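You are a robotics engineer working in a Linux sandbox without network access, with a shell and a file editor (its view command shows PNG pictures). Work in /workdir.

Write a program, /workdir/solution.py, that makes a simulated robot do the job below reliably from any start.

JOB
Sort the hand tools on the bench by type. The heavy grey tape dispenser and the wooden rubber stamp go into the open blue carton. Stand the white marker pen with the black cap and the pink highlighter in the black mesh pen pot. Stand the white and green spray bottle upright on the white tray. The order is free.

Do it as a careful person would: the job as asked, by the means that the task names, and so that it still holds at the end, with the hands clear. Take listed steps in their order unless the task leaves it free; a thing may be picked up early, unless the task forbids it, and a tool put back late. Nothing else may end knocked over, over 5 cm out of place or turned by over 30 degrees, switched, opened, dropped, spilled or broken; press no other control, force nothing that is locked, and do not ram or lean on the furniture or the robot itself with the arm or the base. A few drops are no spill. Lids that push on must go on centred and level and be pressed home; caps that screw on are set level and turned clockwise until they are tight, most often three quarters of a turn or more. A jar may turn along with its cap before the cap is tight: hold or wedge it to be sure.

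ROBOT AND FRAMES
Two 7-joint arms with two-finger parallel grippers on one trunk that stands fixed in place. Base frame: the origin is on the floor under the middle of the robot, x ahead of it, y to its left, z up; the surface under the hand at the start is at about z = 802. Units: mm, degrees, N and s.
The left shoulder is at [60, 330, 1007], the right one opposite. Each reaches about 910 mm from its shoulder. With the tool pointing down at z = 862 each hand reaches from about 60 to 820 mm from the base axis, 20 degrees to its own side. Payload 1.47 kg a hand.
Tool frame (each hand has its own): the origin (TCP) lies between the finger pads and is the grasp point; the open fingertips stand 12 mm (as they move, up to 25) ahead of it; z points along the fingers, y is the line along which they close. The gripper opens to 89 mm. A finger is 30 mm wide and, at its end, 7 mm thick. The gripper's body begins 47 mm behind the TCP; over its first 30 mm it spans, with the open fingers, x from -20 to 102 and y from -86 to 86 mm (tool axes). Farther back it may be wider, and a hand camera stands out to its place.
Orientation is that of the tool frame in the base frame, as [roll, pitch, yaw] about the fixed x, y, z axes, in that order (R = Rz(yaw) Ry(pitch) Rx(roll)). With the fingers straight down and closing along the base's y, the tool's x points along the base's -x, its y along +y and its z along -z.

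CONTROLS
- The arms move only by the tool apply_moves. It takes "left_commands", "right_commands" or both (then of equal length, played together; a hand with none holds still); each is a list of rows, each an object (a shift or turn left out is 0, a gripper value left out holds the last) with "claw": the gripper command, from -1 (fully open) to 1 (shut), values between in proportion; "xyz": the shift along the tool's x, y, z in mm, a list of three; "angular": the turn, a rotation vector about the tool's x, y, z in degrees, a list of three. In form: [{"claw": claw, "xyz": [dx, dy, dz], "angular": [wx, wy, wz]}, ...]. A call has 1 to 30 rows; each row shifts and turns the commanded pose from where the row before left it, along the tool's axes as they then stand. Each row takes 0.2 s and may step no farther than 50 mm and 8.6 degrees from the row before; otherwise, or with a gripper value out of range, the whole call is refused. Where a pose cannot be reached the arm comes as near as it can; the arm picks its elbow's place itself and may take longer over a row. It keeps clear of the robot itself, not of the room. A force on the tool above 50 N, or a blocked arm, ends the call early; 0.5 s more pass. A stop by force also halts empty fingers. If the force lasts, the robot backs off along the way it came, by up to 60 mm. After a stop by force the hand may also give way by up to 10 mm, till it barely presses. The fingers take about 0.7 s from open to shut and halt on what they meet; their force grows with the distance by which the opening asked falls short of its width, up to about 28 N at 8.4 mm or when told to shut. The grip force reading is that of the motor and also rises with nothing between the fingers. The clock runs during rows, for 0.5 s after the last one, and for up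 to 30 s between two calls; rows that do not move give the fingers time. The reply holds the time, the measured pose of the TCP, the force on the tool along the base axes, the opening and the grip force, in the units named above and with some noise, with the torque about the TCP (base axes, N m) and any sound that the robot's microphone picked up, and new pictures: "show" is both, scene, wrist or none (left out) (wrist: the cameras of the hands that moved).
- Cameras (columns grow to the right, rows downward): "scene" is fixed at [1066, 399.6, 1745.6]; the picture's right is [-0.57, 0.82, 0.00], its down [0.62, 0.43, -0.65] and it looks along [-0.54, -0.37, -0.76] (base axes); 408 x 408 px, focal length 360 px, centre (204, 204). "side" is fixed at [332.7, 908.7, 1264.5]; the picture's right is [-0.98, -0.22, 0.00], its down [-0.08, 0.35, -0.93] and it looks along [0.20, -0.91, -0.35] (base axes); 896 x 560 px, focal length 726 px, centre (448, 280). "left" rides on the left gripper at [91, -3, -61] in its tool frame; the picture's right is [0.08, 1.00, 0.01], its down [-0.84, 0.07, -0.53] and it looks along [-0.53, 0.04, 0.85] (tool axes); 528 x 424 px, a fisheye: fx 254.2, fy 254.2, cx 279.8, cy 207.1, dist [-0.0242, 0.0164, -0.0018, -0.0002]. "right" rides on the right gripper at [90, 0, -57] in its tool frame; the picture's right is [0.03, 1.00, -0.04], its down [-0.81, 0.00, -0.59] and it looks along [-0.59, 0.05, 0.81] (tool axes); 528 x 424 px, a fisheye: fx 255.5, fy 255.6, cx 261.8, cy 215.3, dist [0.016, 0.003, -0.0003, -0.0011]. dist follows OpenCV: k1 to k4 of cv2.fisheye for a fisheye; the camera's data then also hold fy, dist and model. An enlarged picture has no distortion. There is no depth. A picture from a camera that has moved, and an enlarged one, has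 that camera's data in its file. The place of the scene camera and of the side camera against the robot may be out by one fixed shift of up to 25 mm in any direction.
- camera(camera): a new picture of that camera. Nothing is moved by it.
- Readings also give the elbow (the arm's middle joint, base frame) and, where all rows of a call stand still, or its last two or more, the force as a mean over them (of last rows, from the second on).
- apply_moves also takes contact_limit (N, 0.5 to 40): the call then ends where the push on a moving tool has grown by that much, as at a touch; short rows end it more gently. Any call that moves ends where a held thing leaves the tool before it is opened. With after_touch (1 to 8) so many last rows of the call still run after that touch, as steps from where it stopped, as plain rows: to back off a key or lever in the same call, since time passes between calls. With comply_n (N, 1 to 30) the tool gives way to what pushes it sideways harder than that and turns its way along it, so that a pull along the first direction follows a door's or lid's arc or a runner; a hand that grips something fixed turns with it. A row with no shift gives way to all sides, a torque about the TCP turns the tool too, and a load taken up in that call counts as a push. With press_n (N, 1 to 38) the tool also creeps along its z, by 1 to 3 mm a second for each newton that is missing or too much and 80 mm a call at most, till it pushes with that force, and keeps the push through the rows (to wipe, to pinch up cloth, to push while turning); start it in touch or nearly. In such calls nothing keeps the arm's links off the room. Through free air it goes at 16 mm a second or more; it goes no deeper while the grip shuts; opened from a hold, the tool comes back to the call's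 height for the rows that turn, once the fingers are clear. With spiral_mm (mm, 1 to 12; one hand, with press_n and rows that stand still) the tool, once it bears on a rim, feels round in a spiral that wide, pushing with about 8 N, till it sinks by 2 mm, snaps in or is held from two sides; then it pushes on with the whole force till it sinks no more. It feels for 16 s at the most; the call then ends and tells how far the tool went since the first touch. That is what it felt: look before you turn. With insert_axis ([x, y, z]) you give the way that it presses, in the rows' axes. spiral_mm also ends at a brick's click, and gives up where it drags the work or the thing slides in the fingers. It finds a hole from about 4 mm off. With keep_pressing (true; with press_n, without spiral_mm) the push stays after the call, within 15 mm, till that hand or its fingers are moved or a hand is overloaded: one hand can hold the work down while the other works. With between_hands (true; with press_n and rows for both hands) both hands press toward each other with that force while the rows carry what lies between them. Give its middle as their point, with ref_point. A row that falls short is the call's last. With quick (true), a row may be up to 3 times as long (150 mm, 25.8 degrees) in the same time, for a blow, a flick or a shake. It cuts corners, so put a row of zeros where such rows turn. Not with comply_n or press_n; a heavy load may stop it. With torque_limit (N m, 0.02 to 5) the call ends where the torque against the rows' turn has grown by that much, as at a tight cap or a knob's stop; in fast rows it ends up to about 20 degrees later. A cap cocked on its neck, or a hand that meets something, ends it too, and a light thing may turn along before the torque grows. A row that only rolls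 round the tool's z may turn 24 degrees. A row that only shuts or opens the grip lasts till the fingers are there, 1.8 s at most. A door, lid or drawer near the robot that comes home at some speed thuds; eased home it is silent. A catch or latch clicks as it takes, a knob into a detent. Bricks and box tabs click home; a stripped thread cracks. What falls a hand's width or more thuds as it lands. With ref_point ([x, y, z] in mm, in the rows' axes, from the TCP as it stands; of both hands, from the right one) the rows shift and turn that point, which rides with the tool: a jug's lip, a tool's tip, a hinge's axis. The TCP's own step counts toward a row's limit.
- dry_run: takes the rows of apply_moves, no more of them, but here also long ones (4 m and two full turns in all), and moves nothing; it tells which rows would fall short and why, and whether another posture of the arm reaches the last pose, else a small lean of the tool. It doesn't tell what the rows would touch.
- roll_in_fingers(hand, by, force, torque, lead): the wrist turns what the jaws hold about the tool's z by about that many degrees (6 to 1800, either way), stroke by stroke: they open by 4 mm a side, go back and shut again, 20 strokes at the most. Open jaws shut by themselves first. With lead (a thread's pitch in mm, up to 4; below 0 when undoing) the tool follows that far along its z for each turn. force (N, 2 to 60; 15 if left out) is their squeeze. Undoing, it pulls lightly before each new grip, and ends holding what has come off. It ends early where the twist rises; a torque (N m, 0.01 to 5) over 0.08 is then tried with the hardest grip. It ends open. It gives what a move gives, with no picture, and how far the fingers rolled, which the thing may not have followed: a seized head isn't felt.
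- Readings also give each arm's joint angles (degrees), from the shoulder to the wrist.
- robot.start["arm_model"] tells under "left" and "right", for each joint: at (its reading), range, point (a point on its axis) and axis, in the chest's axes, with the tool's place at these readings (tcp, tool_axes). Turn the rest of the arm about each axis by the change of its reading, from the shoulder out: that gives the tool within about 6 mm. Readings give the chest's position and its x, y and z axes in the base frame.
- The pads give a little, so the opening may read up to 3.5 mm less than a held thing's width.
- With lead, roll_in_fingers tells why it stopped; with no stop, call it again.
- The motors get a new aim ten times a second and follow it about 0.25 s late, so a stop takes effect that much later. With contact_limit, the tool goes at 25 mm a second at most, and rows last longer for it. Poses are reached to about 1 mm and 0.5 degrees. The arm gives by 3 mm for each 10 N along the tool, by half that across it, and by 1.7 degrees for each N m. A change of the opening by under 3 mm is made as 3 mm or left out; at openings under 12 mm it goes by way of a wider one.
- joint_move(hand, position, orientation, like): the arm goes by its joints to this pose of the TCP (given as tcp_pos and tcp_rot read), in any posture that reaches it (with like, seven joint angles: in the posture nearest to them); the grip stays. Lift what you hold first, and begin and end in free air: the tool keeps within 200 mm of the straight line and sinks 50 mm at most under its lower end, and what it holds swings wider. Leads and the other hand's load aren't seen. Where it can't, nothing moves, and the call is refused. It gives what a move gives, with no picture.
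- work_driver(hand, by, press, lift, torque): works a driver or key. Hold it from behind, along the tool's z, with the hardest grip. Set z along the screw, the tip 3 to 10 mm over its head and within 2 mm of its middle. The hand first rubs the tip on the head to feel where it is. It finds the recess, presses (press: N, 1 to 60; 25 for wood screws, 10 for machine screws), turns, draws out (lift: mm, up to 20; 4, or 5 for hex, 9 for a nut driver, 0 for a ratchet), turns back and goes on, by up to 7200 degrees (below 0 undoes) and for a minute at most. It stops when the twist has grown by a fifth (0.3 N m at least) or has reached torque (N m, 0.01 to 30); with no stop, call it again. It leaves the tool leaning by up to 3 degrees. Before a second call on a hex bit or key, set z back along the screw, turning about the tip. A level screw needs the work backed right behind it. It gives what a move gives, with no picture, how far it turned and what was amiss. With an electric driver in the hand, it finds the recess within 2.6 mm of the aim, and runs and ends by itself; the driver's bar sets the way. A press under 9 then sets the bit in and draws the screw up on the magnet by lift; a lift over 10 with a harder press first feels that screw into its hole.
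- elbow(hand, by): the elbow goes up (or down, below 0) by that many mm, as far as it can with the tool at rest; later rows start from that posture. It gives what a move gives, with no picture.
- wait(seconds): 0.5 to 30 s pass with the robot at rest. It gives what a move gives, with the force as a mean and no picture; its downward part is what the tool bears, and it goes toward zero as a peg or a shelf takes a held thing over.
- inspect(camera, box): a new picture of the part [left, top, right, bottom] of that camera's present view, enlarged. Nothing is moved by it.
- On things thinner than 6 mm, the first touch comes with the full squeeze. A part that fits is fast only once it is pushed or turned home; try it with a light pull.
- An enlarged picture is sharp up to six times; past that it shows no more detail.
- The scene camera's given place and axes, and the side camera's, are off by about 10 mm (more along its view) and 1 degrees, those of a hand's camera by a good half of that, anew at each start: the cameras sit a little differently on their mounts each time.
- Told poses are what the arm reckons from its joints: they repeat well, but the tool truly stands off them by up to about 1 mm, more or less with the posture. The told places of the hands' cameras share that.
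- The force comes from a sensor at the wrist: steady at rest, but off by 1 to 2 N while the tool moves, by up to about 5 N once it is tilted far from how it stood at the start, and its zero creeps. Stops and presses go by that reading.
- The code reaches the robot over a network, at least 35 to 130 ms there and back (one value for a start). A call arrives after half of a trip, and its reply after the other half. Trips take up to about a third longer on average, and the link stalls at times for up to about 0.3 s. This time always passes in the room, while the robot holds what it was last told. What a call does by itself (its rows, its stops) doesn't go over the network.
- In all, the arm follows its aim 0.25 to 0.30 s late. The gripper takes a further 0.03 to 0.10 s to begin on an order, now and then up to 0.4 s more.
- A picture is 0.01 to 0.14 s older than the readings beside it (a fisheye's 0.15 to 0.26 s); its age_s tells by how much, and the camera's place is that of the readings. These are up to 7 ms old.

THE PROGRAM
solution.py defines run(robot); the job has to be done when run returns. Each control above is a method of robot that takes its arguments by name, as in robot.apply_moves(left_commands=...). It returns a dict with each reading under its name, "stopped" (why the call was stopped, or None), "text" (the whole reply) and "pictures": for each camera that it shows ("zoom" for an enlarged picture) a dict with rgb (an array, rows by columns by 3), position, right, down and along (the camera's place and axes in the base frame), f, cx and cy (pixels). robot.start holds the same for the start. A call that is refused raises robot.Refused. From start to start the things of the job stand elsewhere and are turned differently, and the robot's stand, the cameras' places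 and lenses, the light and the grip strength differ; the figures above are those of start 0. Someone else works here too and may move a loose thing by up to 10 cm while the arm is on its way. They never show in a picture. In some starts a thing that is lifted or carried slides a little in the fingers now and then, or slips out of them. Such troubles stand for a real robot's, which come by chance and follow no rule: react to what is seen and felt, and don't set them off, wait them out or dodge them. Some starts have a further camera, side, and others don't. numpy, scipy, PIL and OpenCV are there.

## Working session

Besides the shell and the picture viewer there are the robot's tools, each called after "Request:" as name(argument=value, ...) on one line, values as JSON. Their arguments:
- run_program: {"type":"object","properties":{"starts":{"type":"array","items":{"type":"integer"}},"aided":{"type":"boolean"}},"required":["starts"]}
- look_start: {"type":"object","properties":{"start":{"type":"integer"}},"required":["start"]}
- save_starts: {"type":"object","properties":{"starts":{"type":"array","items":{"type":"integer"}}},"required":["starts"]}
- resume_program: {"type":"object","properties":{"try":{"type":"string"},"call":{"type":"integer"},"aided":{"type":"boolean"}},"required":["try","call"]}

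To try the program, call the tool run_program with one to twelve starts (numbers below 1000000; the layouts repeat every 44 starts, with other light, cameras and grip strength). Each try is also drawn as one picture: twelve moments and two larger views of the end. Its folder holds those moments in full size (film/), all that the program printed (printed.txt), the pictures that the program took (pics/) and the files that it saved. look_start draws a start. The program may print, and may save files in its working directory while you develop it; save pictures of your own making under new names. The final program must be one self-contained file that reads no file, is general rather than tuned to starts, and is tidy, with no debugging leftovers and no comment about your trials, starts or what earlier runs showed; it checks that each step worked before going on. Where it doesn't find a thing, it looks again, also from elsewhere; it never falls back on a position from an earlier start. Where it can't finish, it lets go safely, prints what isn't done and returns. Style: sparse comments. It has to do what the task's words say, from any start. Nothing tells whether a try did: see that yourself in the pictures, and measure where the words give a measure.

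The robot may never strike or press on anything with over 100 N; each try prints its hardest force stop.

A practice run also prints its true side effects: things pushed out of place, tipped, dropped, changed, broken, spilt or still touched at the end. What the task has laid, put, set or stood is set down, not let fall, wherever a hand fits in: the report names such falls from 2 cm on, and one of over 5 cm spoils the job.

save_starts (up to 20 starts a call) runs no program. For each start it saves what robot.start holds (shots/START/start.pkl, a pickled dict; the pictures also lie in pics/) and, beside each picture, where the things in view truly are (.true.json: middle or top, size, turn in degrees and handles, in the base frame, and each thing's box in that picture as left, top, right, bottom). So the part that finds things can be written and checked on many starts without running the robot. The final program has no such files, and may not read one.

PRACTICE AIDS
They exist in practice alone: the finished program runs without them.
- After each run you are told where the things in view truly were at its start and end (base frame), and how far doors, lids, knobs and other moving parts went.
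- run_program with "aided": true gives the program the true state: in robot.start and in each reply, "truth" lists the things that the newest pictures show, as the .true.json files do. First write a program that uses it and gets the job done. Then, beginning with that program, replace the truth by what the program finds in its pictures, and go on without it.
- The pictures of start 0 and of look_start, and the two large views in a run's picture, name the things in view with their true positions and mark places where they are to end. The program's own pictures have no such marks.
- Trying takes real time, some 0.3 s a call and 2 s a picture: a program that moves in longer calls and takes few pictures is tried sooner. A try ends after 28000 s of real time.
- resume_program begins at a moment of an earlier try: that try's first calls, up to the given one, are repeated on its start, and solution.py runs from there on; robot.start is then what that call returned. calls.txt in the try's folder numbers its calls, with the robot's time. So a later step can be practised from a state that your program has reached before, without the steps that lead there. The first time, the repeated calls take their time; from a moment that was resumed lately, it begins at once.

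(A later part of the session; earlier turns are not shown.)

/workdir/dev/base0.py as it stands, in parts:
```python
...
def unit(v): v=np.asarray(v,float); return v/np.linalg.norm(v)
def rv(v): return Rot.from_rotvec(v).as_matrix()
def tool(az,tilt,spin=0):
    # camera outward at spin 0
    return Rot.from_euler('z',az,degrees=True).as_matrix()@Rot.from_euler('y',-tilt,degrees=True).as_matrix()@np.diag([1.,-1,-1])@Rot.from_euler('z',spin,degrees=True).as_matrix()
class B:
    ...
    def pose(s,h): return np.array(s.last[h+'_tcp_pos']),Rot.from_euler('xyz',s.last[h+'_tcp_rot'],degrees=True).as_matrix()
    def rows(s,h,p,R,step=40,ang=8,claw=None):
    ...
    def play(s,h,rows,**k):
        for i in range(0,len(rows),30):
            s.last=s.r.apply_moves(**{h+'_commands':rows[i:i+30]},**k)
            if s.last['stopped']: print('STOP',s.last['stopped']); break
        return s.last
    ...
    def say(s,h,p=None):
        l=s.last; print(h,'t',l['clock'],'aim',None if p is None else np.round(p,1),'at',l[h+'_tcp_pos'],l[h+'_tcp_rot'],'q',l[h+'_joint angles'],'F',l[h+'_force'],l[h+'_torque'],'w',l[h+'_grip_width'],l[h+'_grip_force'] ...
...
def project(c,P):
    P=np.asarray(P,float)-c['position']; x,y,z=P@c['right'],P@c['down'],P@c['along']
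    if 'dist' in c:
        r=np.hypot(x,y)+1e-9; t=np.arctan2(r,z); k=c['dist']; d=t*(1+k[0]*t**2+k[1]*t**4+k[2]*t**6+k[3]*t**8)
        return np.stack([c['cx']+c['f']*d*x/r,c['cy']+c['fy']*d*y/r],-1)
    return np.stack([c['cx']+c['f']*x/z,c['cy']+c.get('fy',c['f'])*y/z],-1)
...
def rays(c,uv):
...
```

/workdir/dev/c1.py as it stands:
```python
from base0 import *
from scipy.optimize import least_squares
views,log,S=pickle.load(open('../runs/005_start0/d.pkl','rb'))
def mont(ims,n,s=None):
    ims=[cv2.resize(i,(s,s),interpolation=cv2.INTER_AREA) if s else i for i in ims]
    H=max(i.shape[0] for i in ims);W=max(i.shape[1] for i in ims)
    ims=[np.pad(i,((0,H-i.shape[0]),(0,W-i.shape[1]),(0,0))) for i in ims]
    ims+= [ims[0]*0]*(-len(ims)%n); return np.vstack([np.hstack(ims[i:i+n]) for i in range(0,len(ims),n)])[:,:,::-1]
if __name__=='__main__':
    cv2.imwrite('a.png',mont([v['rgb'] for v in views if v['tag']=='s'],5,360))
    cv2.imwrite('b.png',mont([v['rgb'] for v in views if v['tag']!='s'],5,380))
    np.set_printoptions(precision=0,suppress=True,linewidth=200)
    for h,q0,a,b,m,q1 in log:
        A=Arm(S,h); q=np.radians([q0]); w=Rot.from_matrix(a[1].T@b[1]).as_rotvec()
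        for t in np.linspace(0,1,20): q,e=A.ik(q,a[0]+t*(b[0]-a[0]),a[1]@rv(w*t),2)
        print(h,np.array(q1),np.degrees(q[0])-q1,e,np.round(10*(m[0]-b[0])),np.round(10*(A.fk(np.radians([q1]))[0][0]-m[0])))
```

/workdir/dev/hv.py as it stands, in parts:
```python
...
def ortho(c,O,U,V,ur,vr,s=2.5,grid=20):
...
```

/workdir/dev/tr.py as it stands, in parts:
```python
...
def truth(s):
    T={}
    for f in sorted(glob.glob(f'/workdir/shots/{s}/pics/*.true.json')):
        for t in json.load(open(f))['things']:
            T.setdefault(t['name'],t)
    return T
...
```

View /workdir/dev/a.png

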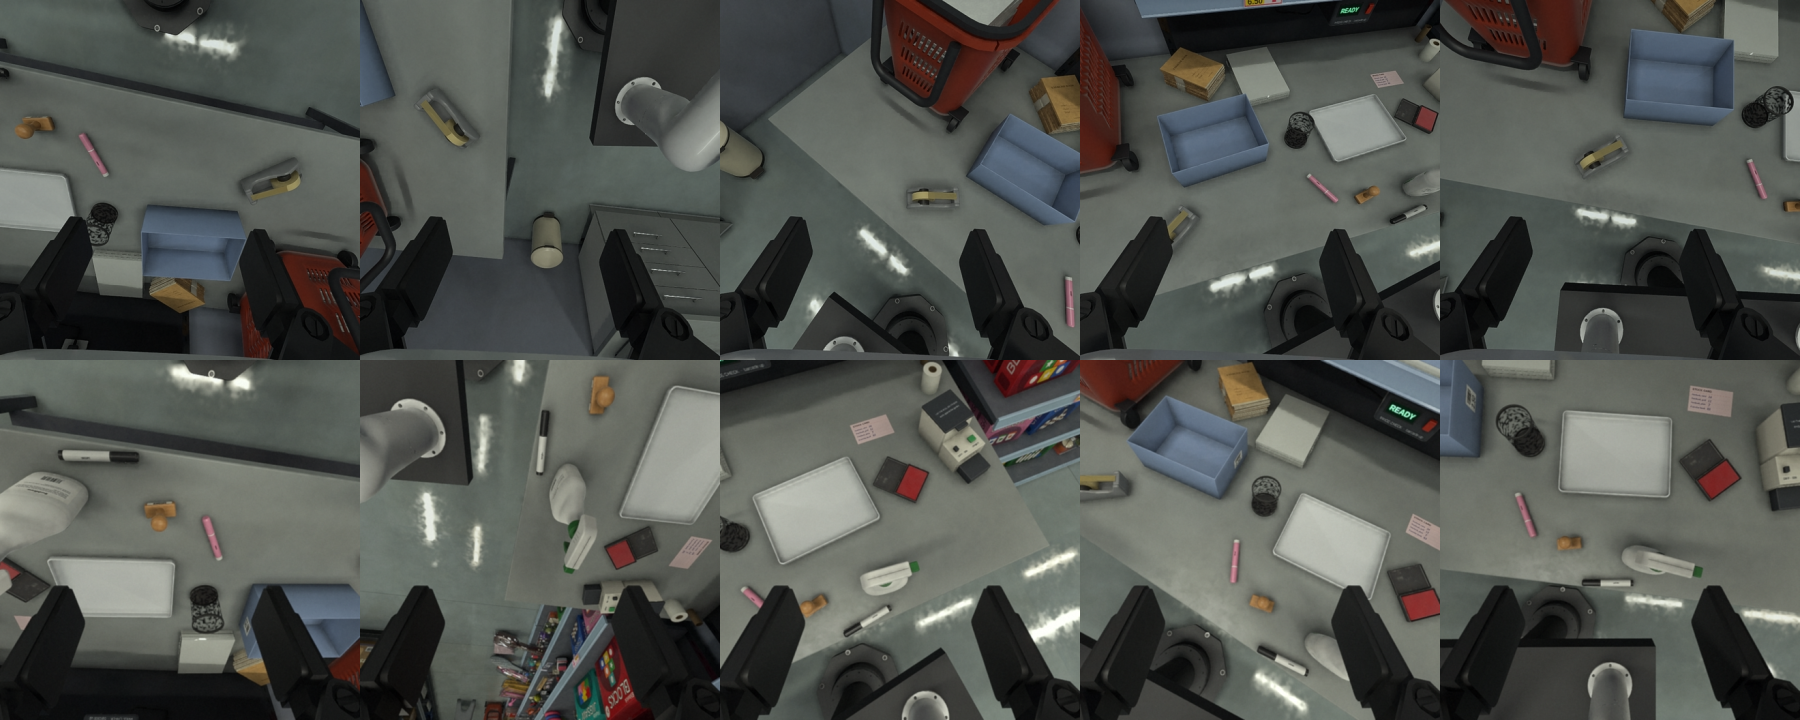

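View /workdir/dev/b.png

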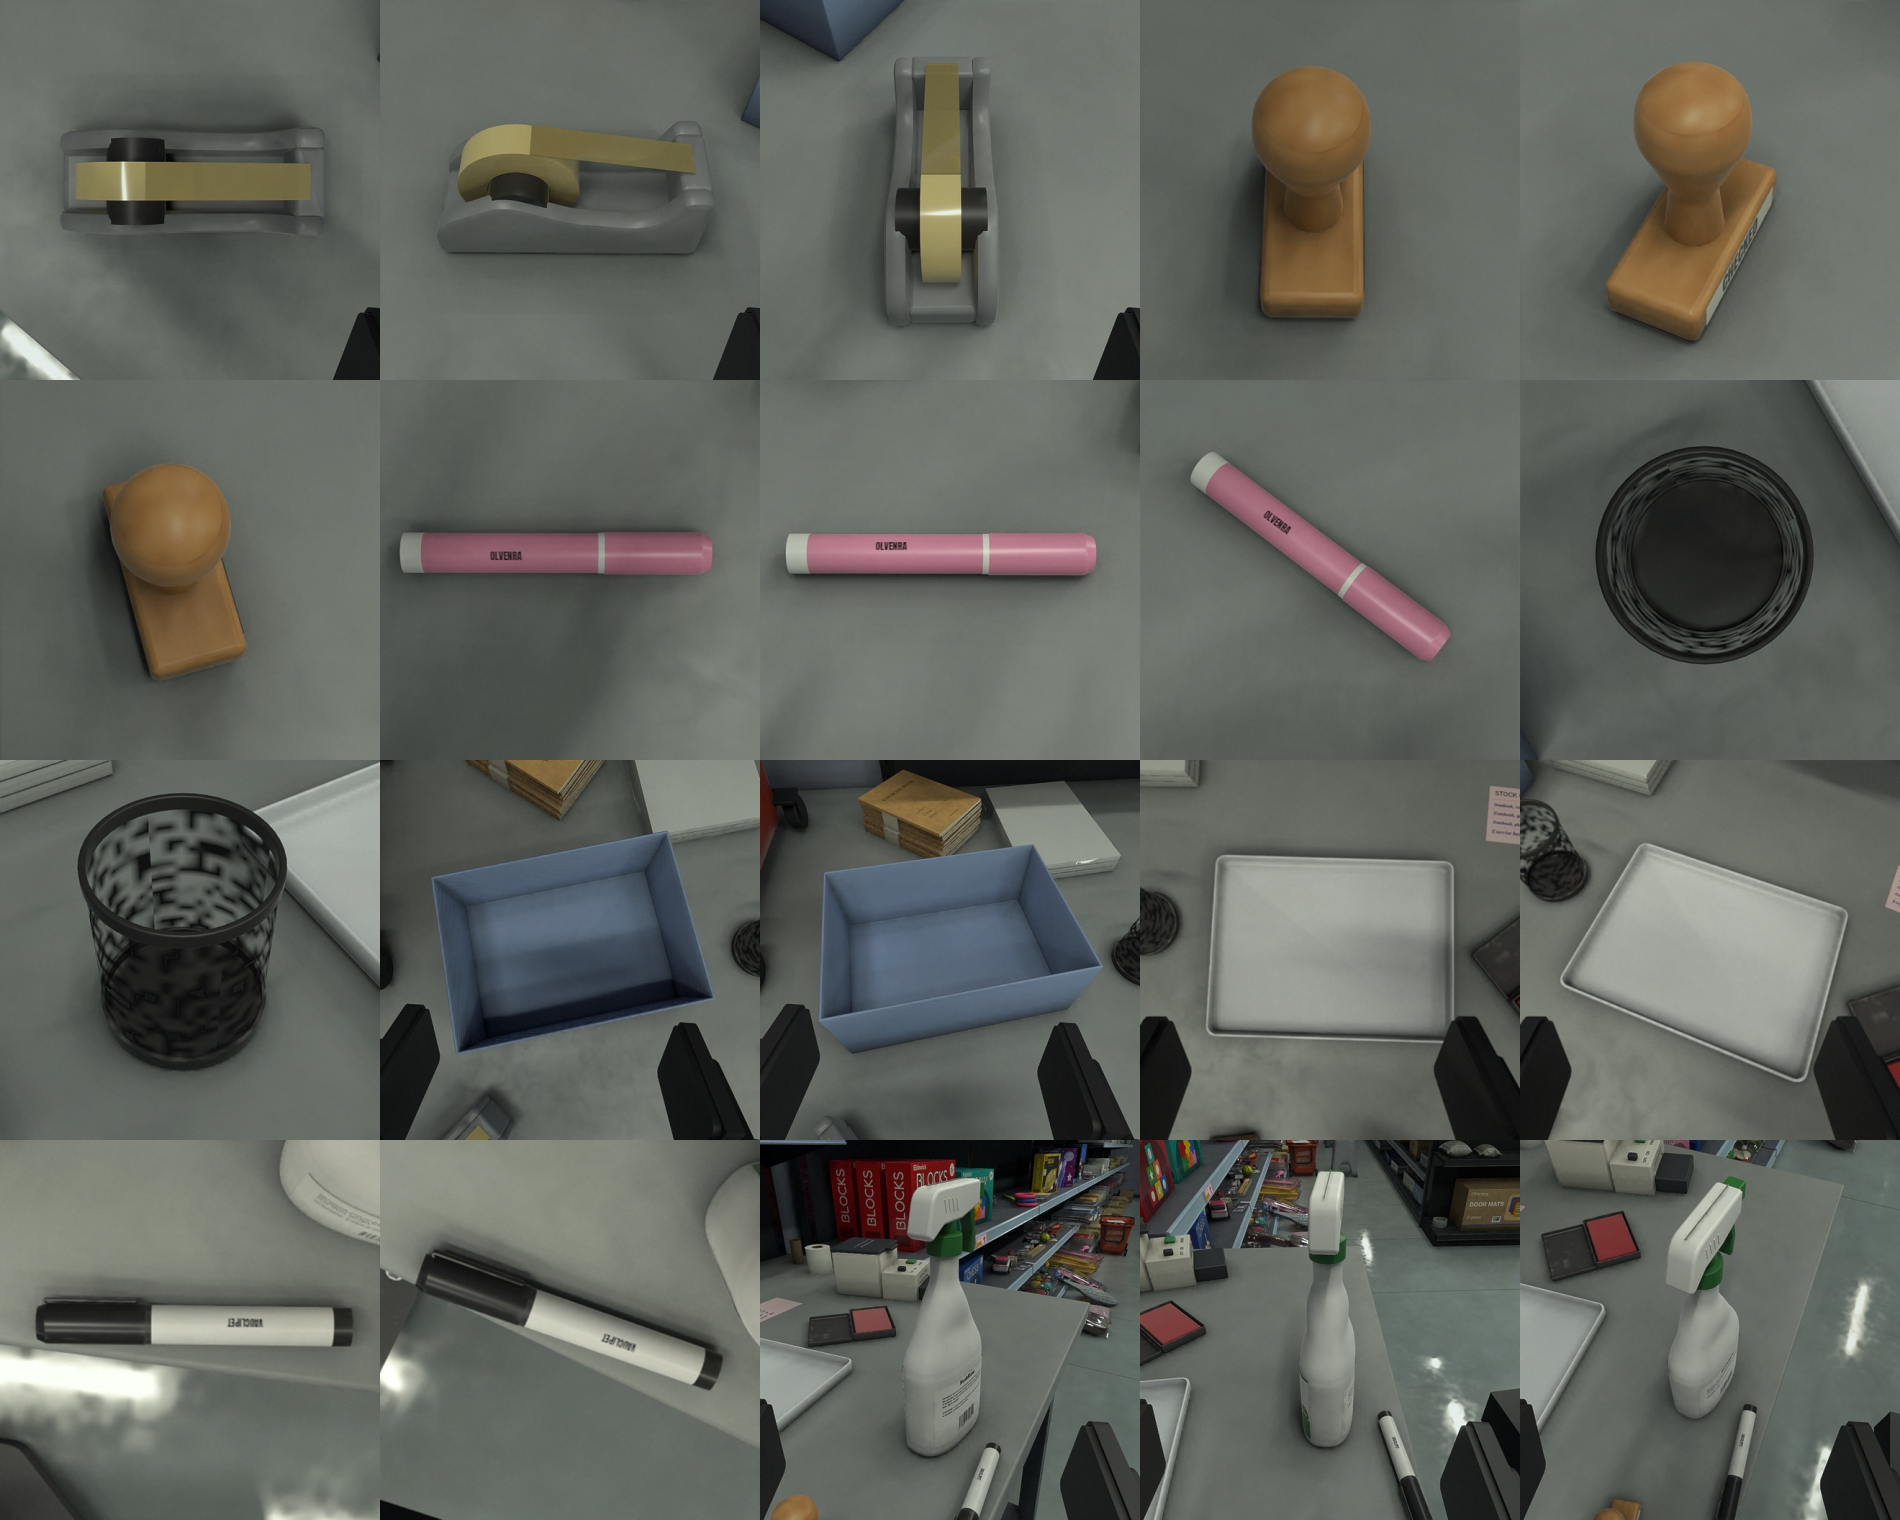

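```bash
cd /workdir/dev; cat > c2.py <<'E'
from c1 import *
def axes(c): return np.array([c['right'],c['down'],c['along']]).T
def calib(V,verbose=True):
    sift=cv2.SIFT_create(contrastThreshold=0.012,nfeatures=1500,enable_precise_upscale=True); F=[]
    for v in V:
        g=cv2.cvtColor(v['rgb'],cv2.COLOR_RGB2GRAY); m=np.full(g.shape,255,'u1'); m[310:,:170]=0; m[310:,340:]=0; m[500:]=0
        k,d=sift.detectAndCompute(g,m); d=np.sqrt(d/d.sum(1,keepdims=True)); F.append((rays(v,np.array([p.pt for p in k])+.5),d))
    M=[]
    for i in range(len(V)):
        for j in range(i):
            b=V[i]['position']-V[j]['position']
            if np.linalg.norm(b)<30: continue
            sim=F[i][1]@F[j][1].T; n=np.cross(F[i][0],unit(b)); n/=np.linalg.norm(n,axis=1,keepdims=True)
            sim[abs(n@F[j][0].T)>0.06]=0
            o=np.argsort(-sim,1)[:,:2]; a=np.arange(len(o)); d=np.sqrt(np.maximum(0,2-2*sim[a[:,None],o]))
            ok=(d[:,0]<0.8*d[:,1])&(sim.argmax(0)[o[:,0]]==a)&(d[:,0]<0.45)
            for k in a[ok]: M.append((i,j,*F[i][0][k],*F[j][0][o[k,0]]))
    M=np.array(M); I=M[:,0].astype(int); J=M[:,1].astype(int); H=np.array([v['hand']=='right' for v in V]).astype(int); A=np.array([axes(v) for v in V]); P=np.array([v['position'] for v in V])
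    def res(x):
        x=x.reshape(2,6); p=P+np.einsum('nij,nj->ni',A,x[H,:3]*3.5); R=Rot.from_rotvec(np.einsum('nij,nj->ni',A,x[H,3:]*0.007)).as_matrix()
        a=np.einsum('nij,nj->ni',R[I],M[:,2:5]); b=np.einsum('nij,nj->ni',R[J],M[:,5:8]); t=p[I]-p[J]
        na=np.cross(t,a); nb=np.cross(t,b)
        return 300*(na*b).sum(1)/np.sqrt((na**2).sum(1)+(nb**2).sum(1))
    x=np.zeros(12)
    for sc in [4,4,2,2,1,1,.5,.5,.4,.4,.4,.4,.4,.4]:
        r=res(x); Jm=np.array([(res(x+1e-3*e)-r)/1e-3 for e in np.eye(12)]).T; w=1/(1+(r/sc)**2)/max(sc,.4)**2
        Hs=Jm.T@(Jm*w[:,None])+np.eye(12); x-=np.linalg.solve(Hs,Jm.T@(w*r)+x)
    u=np.array([3.5]*3+[np.degrees(.007)]*3)
    if verbose: print(len(M),(abs(r)<.8).sum(),np.median(abs(r))); print(np.round(x.reshape(2,6)*u,2),np.round(np.sqrt(np.diag(np.linalg.inv(Hs))).reshape(2,6)*u,2))
    return x.reshape(2,6)*([3.5]*3+[.007]*3)
def fix(v,x):
    x=x[int(v['hand']=='right')]; A=axes(v); v=dict(v); v['position']=v['position']+A@x[:3]; v['right'],v['down'],v['along']=(A@rv(x[3:])).T; return v
if __name__=='__main__':
    t=time.time(); calib([v for v in views if v['tag']=='s']); print(time.time()-t)
    calib([v for i,v in enumerate(views) if i in (0,2,3,4,5,7,8,9)])
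    x=calib(views); pickle.dump([fix(v,x) for v in views],open('v5.pkl','wb'))
E
python3 c2.py; cat > c3.py <<'E'
from c1 import *; from hv import ortho; from tr import *
V=pickle.load(open('v5.pkl','rb')); T=truth(0)
def o(n,k,plane,off,ur,vr,s,g=10):
    v=[v for v in V if v['tag']==n][k]; t=T[n]; c=np.array(t.get('centre',t.get('top'))); c[2]=802; R=rv([0,0,np.radians(t['yaw'])])
    if plane=='xy': return ortho(v,c+off*R[:,2],R[:,0],R[:,1],ur,vr,s,g)
    if plane=='xz': return ortho(v,c+off*R[:,1],R[:,0],-R[:,2],ur,vr,s,g)
    if plane=='yz': return ortho(v,c+off*R[:,0],R[:,1],-R[:,2],ur,vr,s,g)
if __name__=='__main__':
  d='tape dispenser'
  ims=[o(d,0,'xy',45,(-85,85),(-50,50),3.6),o(d,1,'xz',29,(-85,85),(-90,10),3.6),o(d,1,'xz',9.5,(-85,85),(-90,10),3.6),
   o('highlighter',0,'xy',8.5,(-85,85),(-50,50),3.6),o('marker pen',0,'xy',9,(-85,85),(-50,50),3.6),np.hstack([o('rubber stamp',0,'yz',0,(-30,30),(-90,10),3.6),o('pen pot',0,'xy',98,(-50,50),(-50,50),3.6)])]
  cv2.imwrite('a.png',mont(ims,3))
E
python3 c3.py
```

```text
1223 482 1.1170484165615462
[[ 0.98 -0.08 -6.1  -1.04  0.15 -0.18]
 [-0.57  3.95 -2.61 -0.33 -0.05 -1.01]] [[0.34 0.32 0.47 0.02 0.03 0.03]
 [0.17 0.3  0.36 0.02 0.01 0.03]]
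0.879723072052002
897 455 0.7773535411024685
[[  3.26   5.09 -10.91  -0.53  -0.05  -0.33]
 [ -2.12   9.17 -12.42   0.12   0.28  -0.92]] [[0.37 0.42 0.63 0.03 0.03 0.03]
 [0.23 0.44 0.44 0.03 0.02 0.03]]
2916 1116 1.2853844358744808
[[ 3.78  0.81 -5.49 -0.93 -0.07 -0.24]
 [ 0.74  2.28  1.03 -0.22 -0.06 -0.82]] [[0.11 0.13 0.26 0.01 0.01 0.02]
 [0.13 0.15 0.21 0.02 0.01 0.02]]
```

View /workdir/dev/a.png

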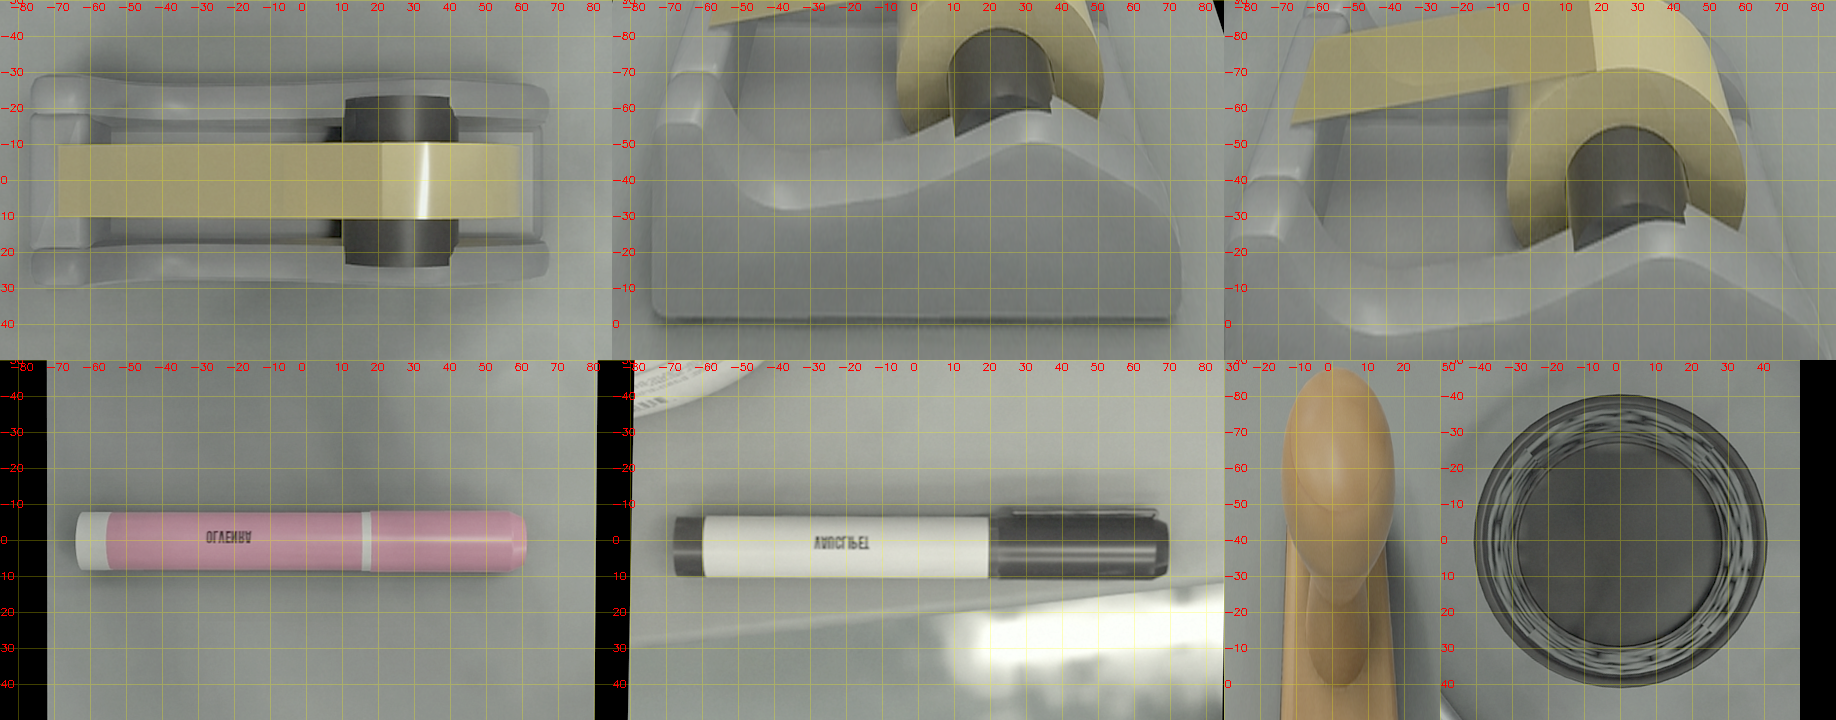

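```bash
cd /workdir/dev; cat > c4.py <<'E'
from c1 import *
np.set_printoptions(precision=2,suppress=True,linewidth=200)
def axes(c): return np.array([c['right'],c['down'],c['along']]).T
def matches(V):
    sift=cv2.SIFT_create(contrastThreshold=0.02,nfeatures=1500,enable_precise_upscale=True); F=[]
    for v in V:
        g=cv2.cvtColor(v['rgb'],cv2.COLOR_RGB2GRAY); m=np.full(g.shape,255,'u1'); m[310:,:170]=0; m[310:,340:]=0; m[500:]=0
        k,d=sift.detectAndCompute(g,m); d=np.sqrt(d/d.sum(1,keepdims=True)); F.append((rays(v,np.array([p.pt for p in k])+.5),d,np.array([p.size for p in k])*300/v['f']))
    M=[]
    for i in range(len(V)):
        for j in range(i):
            b=V[i]['position']-V[j]['position']
            if np.linalg.norm(b)<30 or min(len(F[i][0]),len(F[j][0]))<3: continue
            sim=F[i][1]@F[j][1].T; n=np.cross(F[i][0],unit(b)); n/=np.linalg.norm(n,axis=1,keepdims=True)
            sim[abs(n@F[j][0].T)>0.06]=0
            o=np.argsort(-sim,1)[:,:2]; a=np.arange(len(o)); d=np.sqrt(np.maximum(0,2-2*sim[a[:,None],o]))
            ok=(d[:,0]<0.75*d[:,1])&(sim.argmax(0)[o[:,0]]==a)&(d[:,0]<0.4)
            for k in a[ok]: M.append((i,j,*F[i][0][k]@axes(V[i]),*F[j][0][o[k,0]]@axes(V[j]),max(F[i][2][k],F[j][2][o[k,0]])))
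    return np.unique(np.array(M),axis=0)
def calib(V,sf=0.01,sp=.6,sa=.002,show=False):
    M=matches(V); n=len(V)
    I=M[:,0].astype(int); J=M[:,1].astype(int); H=np.array([v['hand']=='right' for v in V]).astype(int); A=np.array([axes(v) for v in V]); P=np.array([v['position'] for v in V])
    U=np.array([3.5]*3+[.007]*3+[sf]); W=np.array([sp]*3+[sa]*3+[0])
    def res(x):
        y=(x[:14].reshape(2,7)*U)[H]+x[14:].reshape(n,7)*W; p=P+np.einsum('nij,nj->ni',A,y[:,:3]); R=A@Rot.from_rotvec(y[:,3:6]).as_matrix(); R[:,:,2]*=1+y[:,6:]
        a=np.einsum('nij,nj->ni',R[I],M[:,2:5]); b=np.einsum('nij,nj->ni',R[J],M[:,5:8]); t=p[I]-p[J]
        na=np.cross(t,a); nb=np.cross(t,b)
        return 300*(na*b).sum(1)/np.sqrt((na**2).sum(1)+(nb**2).sum(1))/np.hypot(1,M[:,8]/6)
    x=np.zeros(14+7*n)
    for sc in [4,4,2,2,1,1,.5,.5,.3,.3,.3,.3,.3,.3]:
        r=res(x); Jm=np.array([(res(x+1e-3*e)-r)/1e-3 for e in np.eye(len(x))]).T; w=1/(1+(r/sc)**2)/max(sc,.4)**2
        Hs=Jm.T@(Jm*w[:,None])+np.eye(len(x)); x-=np.linalg.solve(Hs,Jm.T@(w*r)+x)
    D=np.array([1]*3+[57.3]*3+[100])
    print(len(M),(abs(r)<.8).sum(),np.median(abs(r))); print(np.hstack([x[:14].reshape(2,7)*U*D,np.sqrt(np.diag(np.linalg.inv(Hs)))[:14].reshape(2,7)*U*D]))
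    if show: print(x[14:].reshape(n,7)*W*D)
    return (x[:14].reshape(2,7)*U)[H]+x[14:].reshape(n,7)*W
def fix(v,x):
    A=axes(v); v=dict(v); v['position']=v['position']+A@x[:3]; v['right'],v['down'],v['along']=(A@rv(x[3:6])).T; v['f']*=1+x[6]; return v
if __name__=='__main__':
    calib(views[:10],show=True); calib([v for i,v in enumerate(views) if i in (0,2,3,4,5,7,8,9)]); y=calib(views)
    pickle.dump([fix(v,x) for v,x in zip(views,y)],open('v5.pkl','wb'))
E
python3 c4.py; python3 -c "
from c1 import *
for v in views[:12]:
    p,R=v['tcp']; print(np.round(R.T@(v['position']-p),1),np.round(R.T@v['along'],4),v['age_s'])"
```

```text
657 474 0.2552694096951302
[[ 2.89  1.35 -0.33 -0.84 -0.07 -0.12 -0.87  0.93  0.87  2.04  0.08  0.08  0.1   0.33]
 [-0.97  1.32  2.8  -0.37  0.06 -0.65 -0.49  0.55  0.83  1.72  0.08  0.07  0.09  0.28]]
[[ 0.03  0.12  0.   -0.05  0.02  0.    0.  ]
 [ 0.06 -0.11 -0.03  0.04 -0.05 -0.    0.  ]
 [-0.06  0.04  0.02  0.02  0.   -0.01  0.  ]
 [ 0.01  0.05 -0.01 -0.06 -0.02  0.03  0.  ]
 [ 0.04 -0.06  0.01 -0.01  0.03 -0.03  0.  ]
 [ 0.29 -0.03  0.5   0.09  0.03  0.09  0.  ]
 [-0.32  0.11 -0.04 -0.08 -0.14  0.11  0.  ]
 [-0.1  -0.    0.4  -0.16 -0.03 -0.18  0.  ]
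 [ 0.17  0.08 -0.53 -0.07  0.1   0.15  0.  ]
 [-0.06 -0.12 -0.24  0.2   0.04 -0.22  0.  ]]
483 360 0.2253891085365328
[[ 2.06  1.36 -2.63 -0.88  0.03 -0.16 -0.67  1.36  1.01  2.45  0.09  0.12  0.12  0.41]
 [-1.34  1.56  2.07 -0.34  0.17 -0.69 -0.72  0.76  1.    2.16  0.09  0.09  0.12  0.36]]
1483 1007 0.2677843406943018
[[ 3.9   1.52 -0.8  -0.85 -0.05 -0.2  -0.59  0.38  0.42  1.27  0.06  0.05  0.07  0.21]
 [-0.46  1.23  5.   -0.32  0.06 -0.72 -0.48  0.43  0.48  1.13  0.06  0.06  0.07  0.2 ]]
[ 91.5  -3.5 -61.8] [-0.5317  0.035   0.8462] 0.187
[ 91.5  -3.6 -61.4] [-0.5313  0.0367  0.8465] 0.2
[ 91.6  -3.6 -61.7] [-0.5337  0.0376  0.8448] 0.203
[ 91.7  -3.6 -61.5] [-0.5332  0.0389  0.8451] 0.199
[ 91.7  -3.3 -61.8] [-0.5329  0.038   0.8454] 0.203
[ 91.8   0.2 -57.6] [-0.587   0.0455  0.8083] 0.207
[ 92.1  -0.  -57.5] [-0.5896  0.0448  0.8064] 0.21
[ 91.8  -0.2 -58.2] [-0.5873  0.0477  0.808 ] 0.232
[ 91.2   0.4 -57.7] [-0.5884  0.0455  0.8072] 0.228
[ 91.7   0.2 -57.9] [-0.589   0.0477  0.8066] 0.226
[ 91.3  -4.  -61.3] [-0.5334  0.0365  0.8451] 0.208
[ 91.5  -3.7 -61.4] [-0.5351  0.0379  0.8438] 0.196
```

```bash
cd /workdir; cat dev/base0.py > solution.py; cat >> solution.py <<'E'
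def run(robot):
    b=B(robot); S=robot.start; T={t['name']:t for t in S['truth']}; views=[]
    def shot(h,tag,half=170,up=25):
        c=S['pictures'][h]; x,y=c['cx'],max(half,c['cy']-up)
        r=robot.inspect(camera=h,box=[int(x-half),int(y-half),int(x+half),int(y+half)]); v=r['pictures']['zoom']; v.update(hand=h,tag=tag,tcp=b.pose(h),read={k:w for k,w in b.last.items() if k not in('pictures','truth')}); views.append(v)
        T.update({t['name']:t for t in r['truth']})
    def go(h,p,R):
        b.play(h,b.rows(h,p,R,45,8.4)+[{}]*3)
    for h,sg in(('left',1),('right',-1)):
        p,R=b.pose(h); go(h,[p[0],p[1],1260],R); go(h,[300,sg*230,1290],R); shot(h,'s',up=0); b.say(h)
    for h,sg in(('left',1),('right',-1)):
        p,R=b.pose(h); go(h,[330,sg*300,1290],R@rv([0,0,-sg*1.5]))
        for az,ti,p in[(-sg*30,52,[400,sg*150,1300]),(-sg*10,75,[430,sg*300,1330]),(sg*15,42,[360,sg*400,1300])]:
            go(h,p,tool(az,ti)); shot(h,'s'); b.say(h)
    if T['spray bottle']['centre'][0] in (544,482,507):
      for cam in('side','scene'):
        c=S['pictures'][cam]
        for n,r in(('spray bottle',160),('rubber stamp',60),('tape dispenser',90),('weighing tray',150)):
            P=np.array(T[n].get('centre',T[n].get('top'))); u=project(c,P); r=r*c['f']/((P-c['position'])@c['along'])
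            try: v=robot.inspect(camera=cam,box=[int(u[0]-r),int(u[1]-r),int(u[0]+r),int(u[1]+r)])['pictures']['zoom']; v.update(hand=cam,tag=n); views.append(v)
            except robot.Refused as e: print(e)
    pickle.dump((views,T,S),open('d.pkl','wb'))
E
```

```text
(no output)
```

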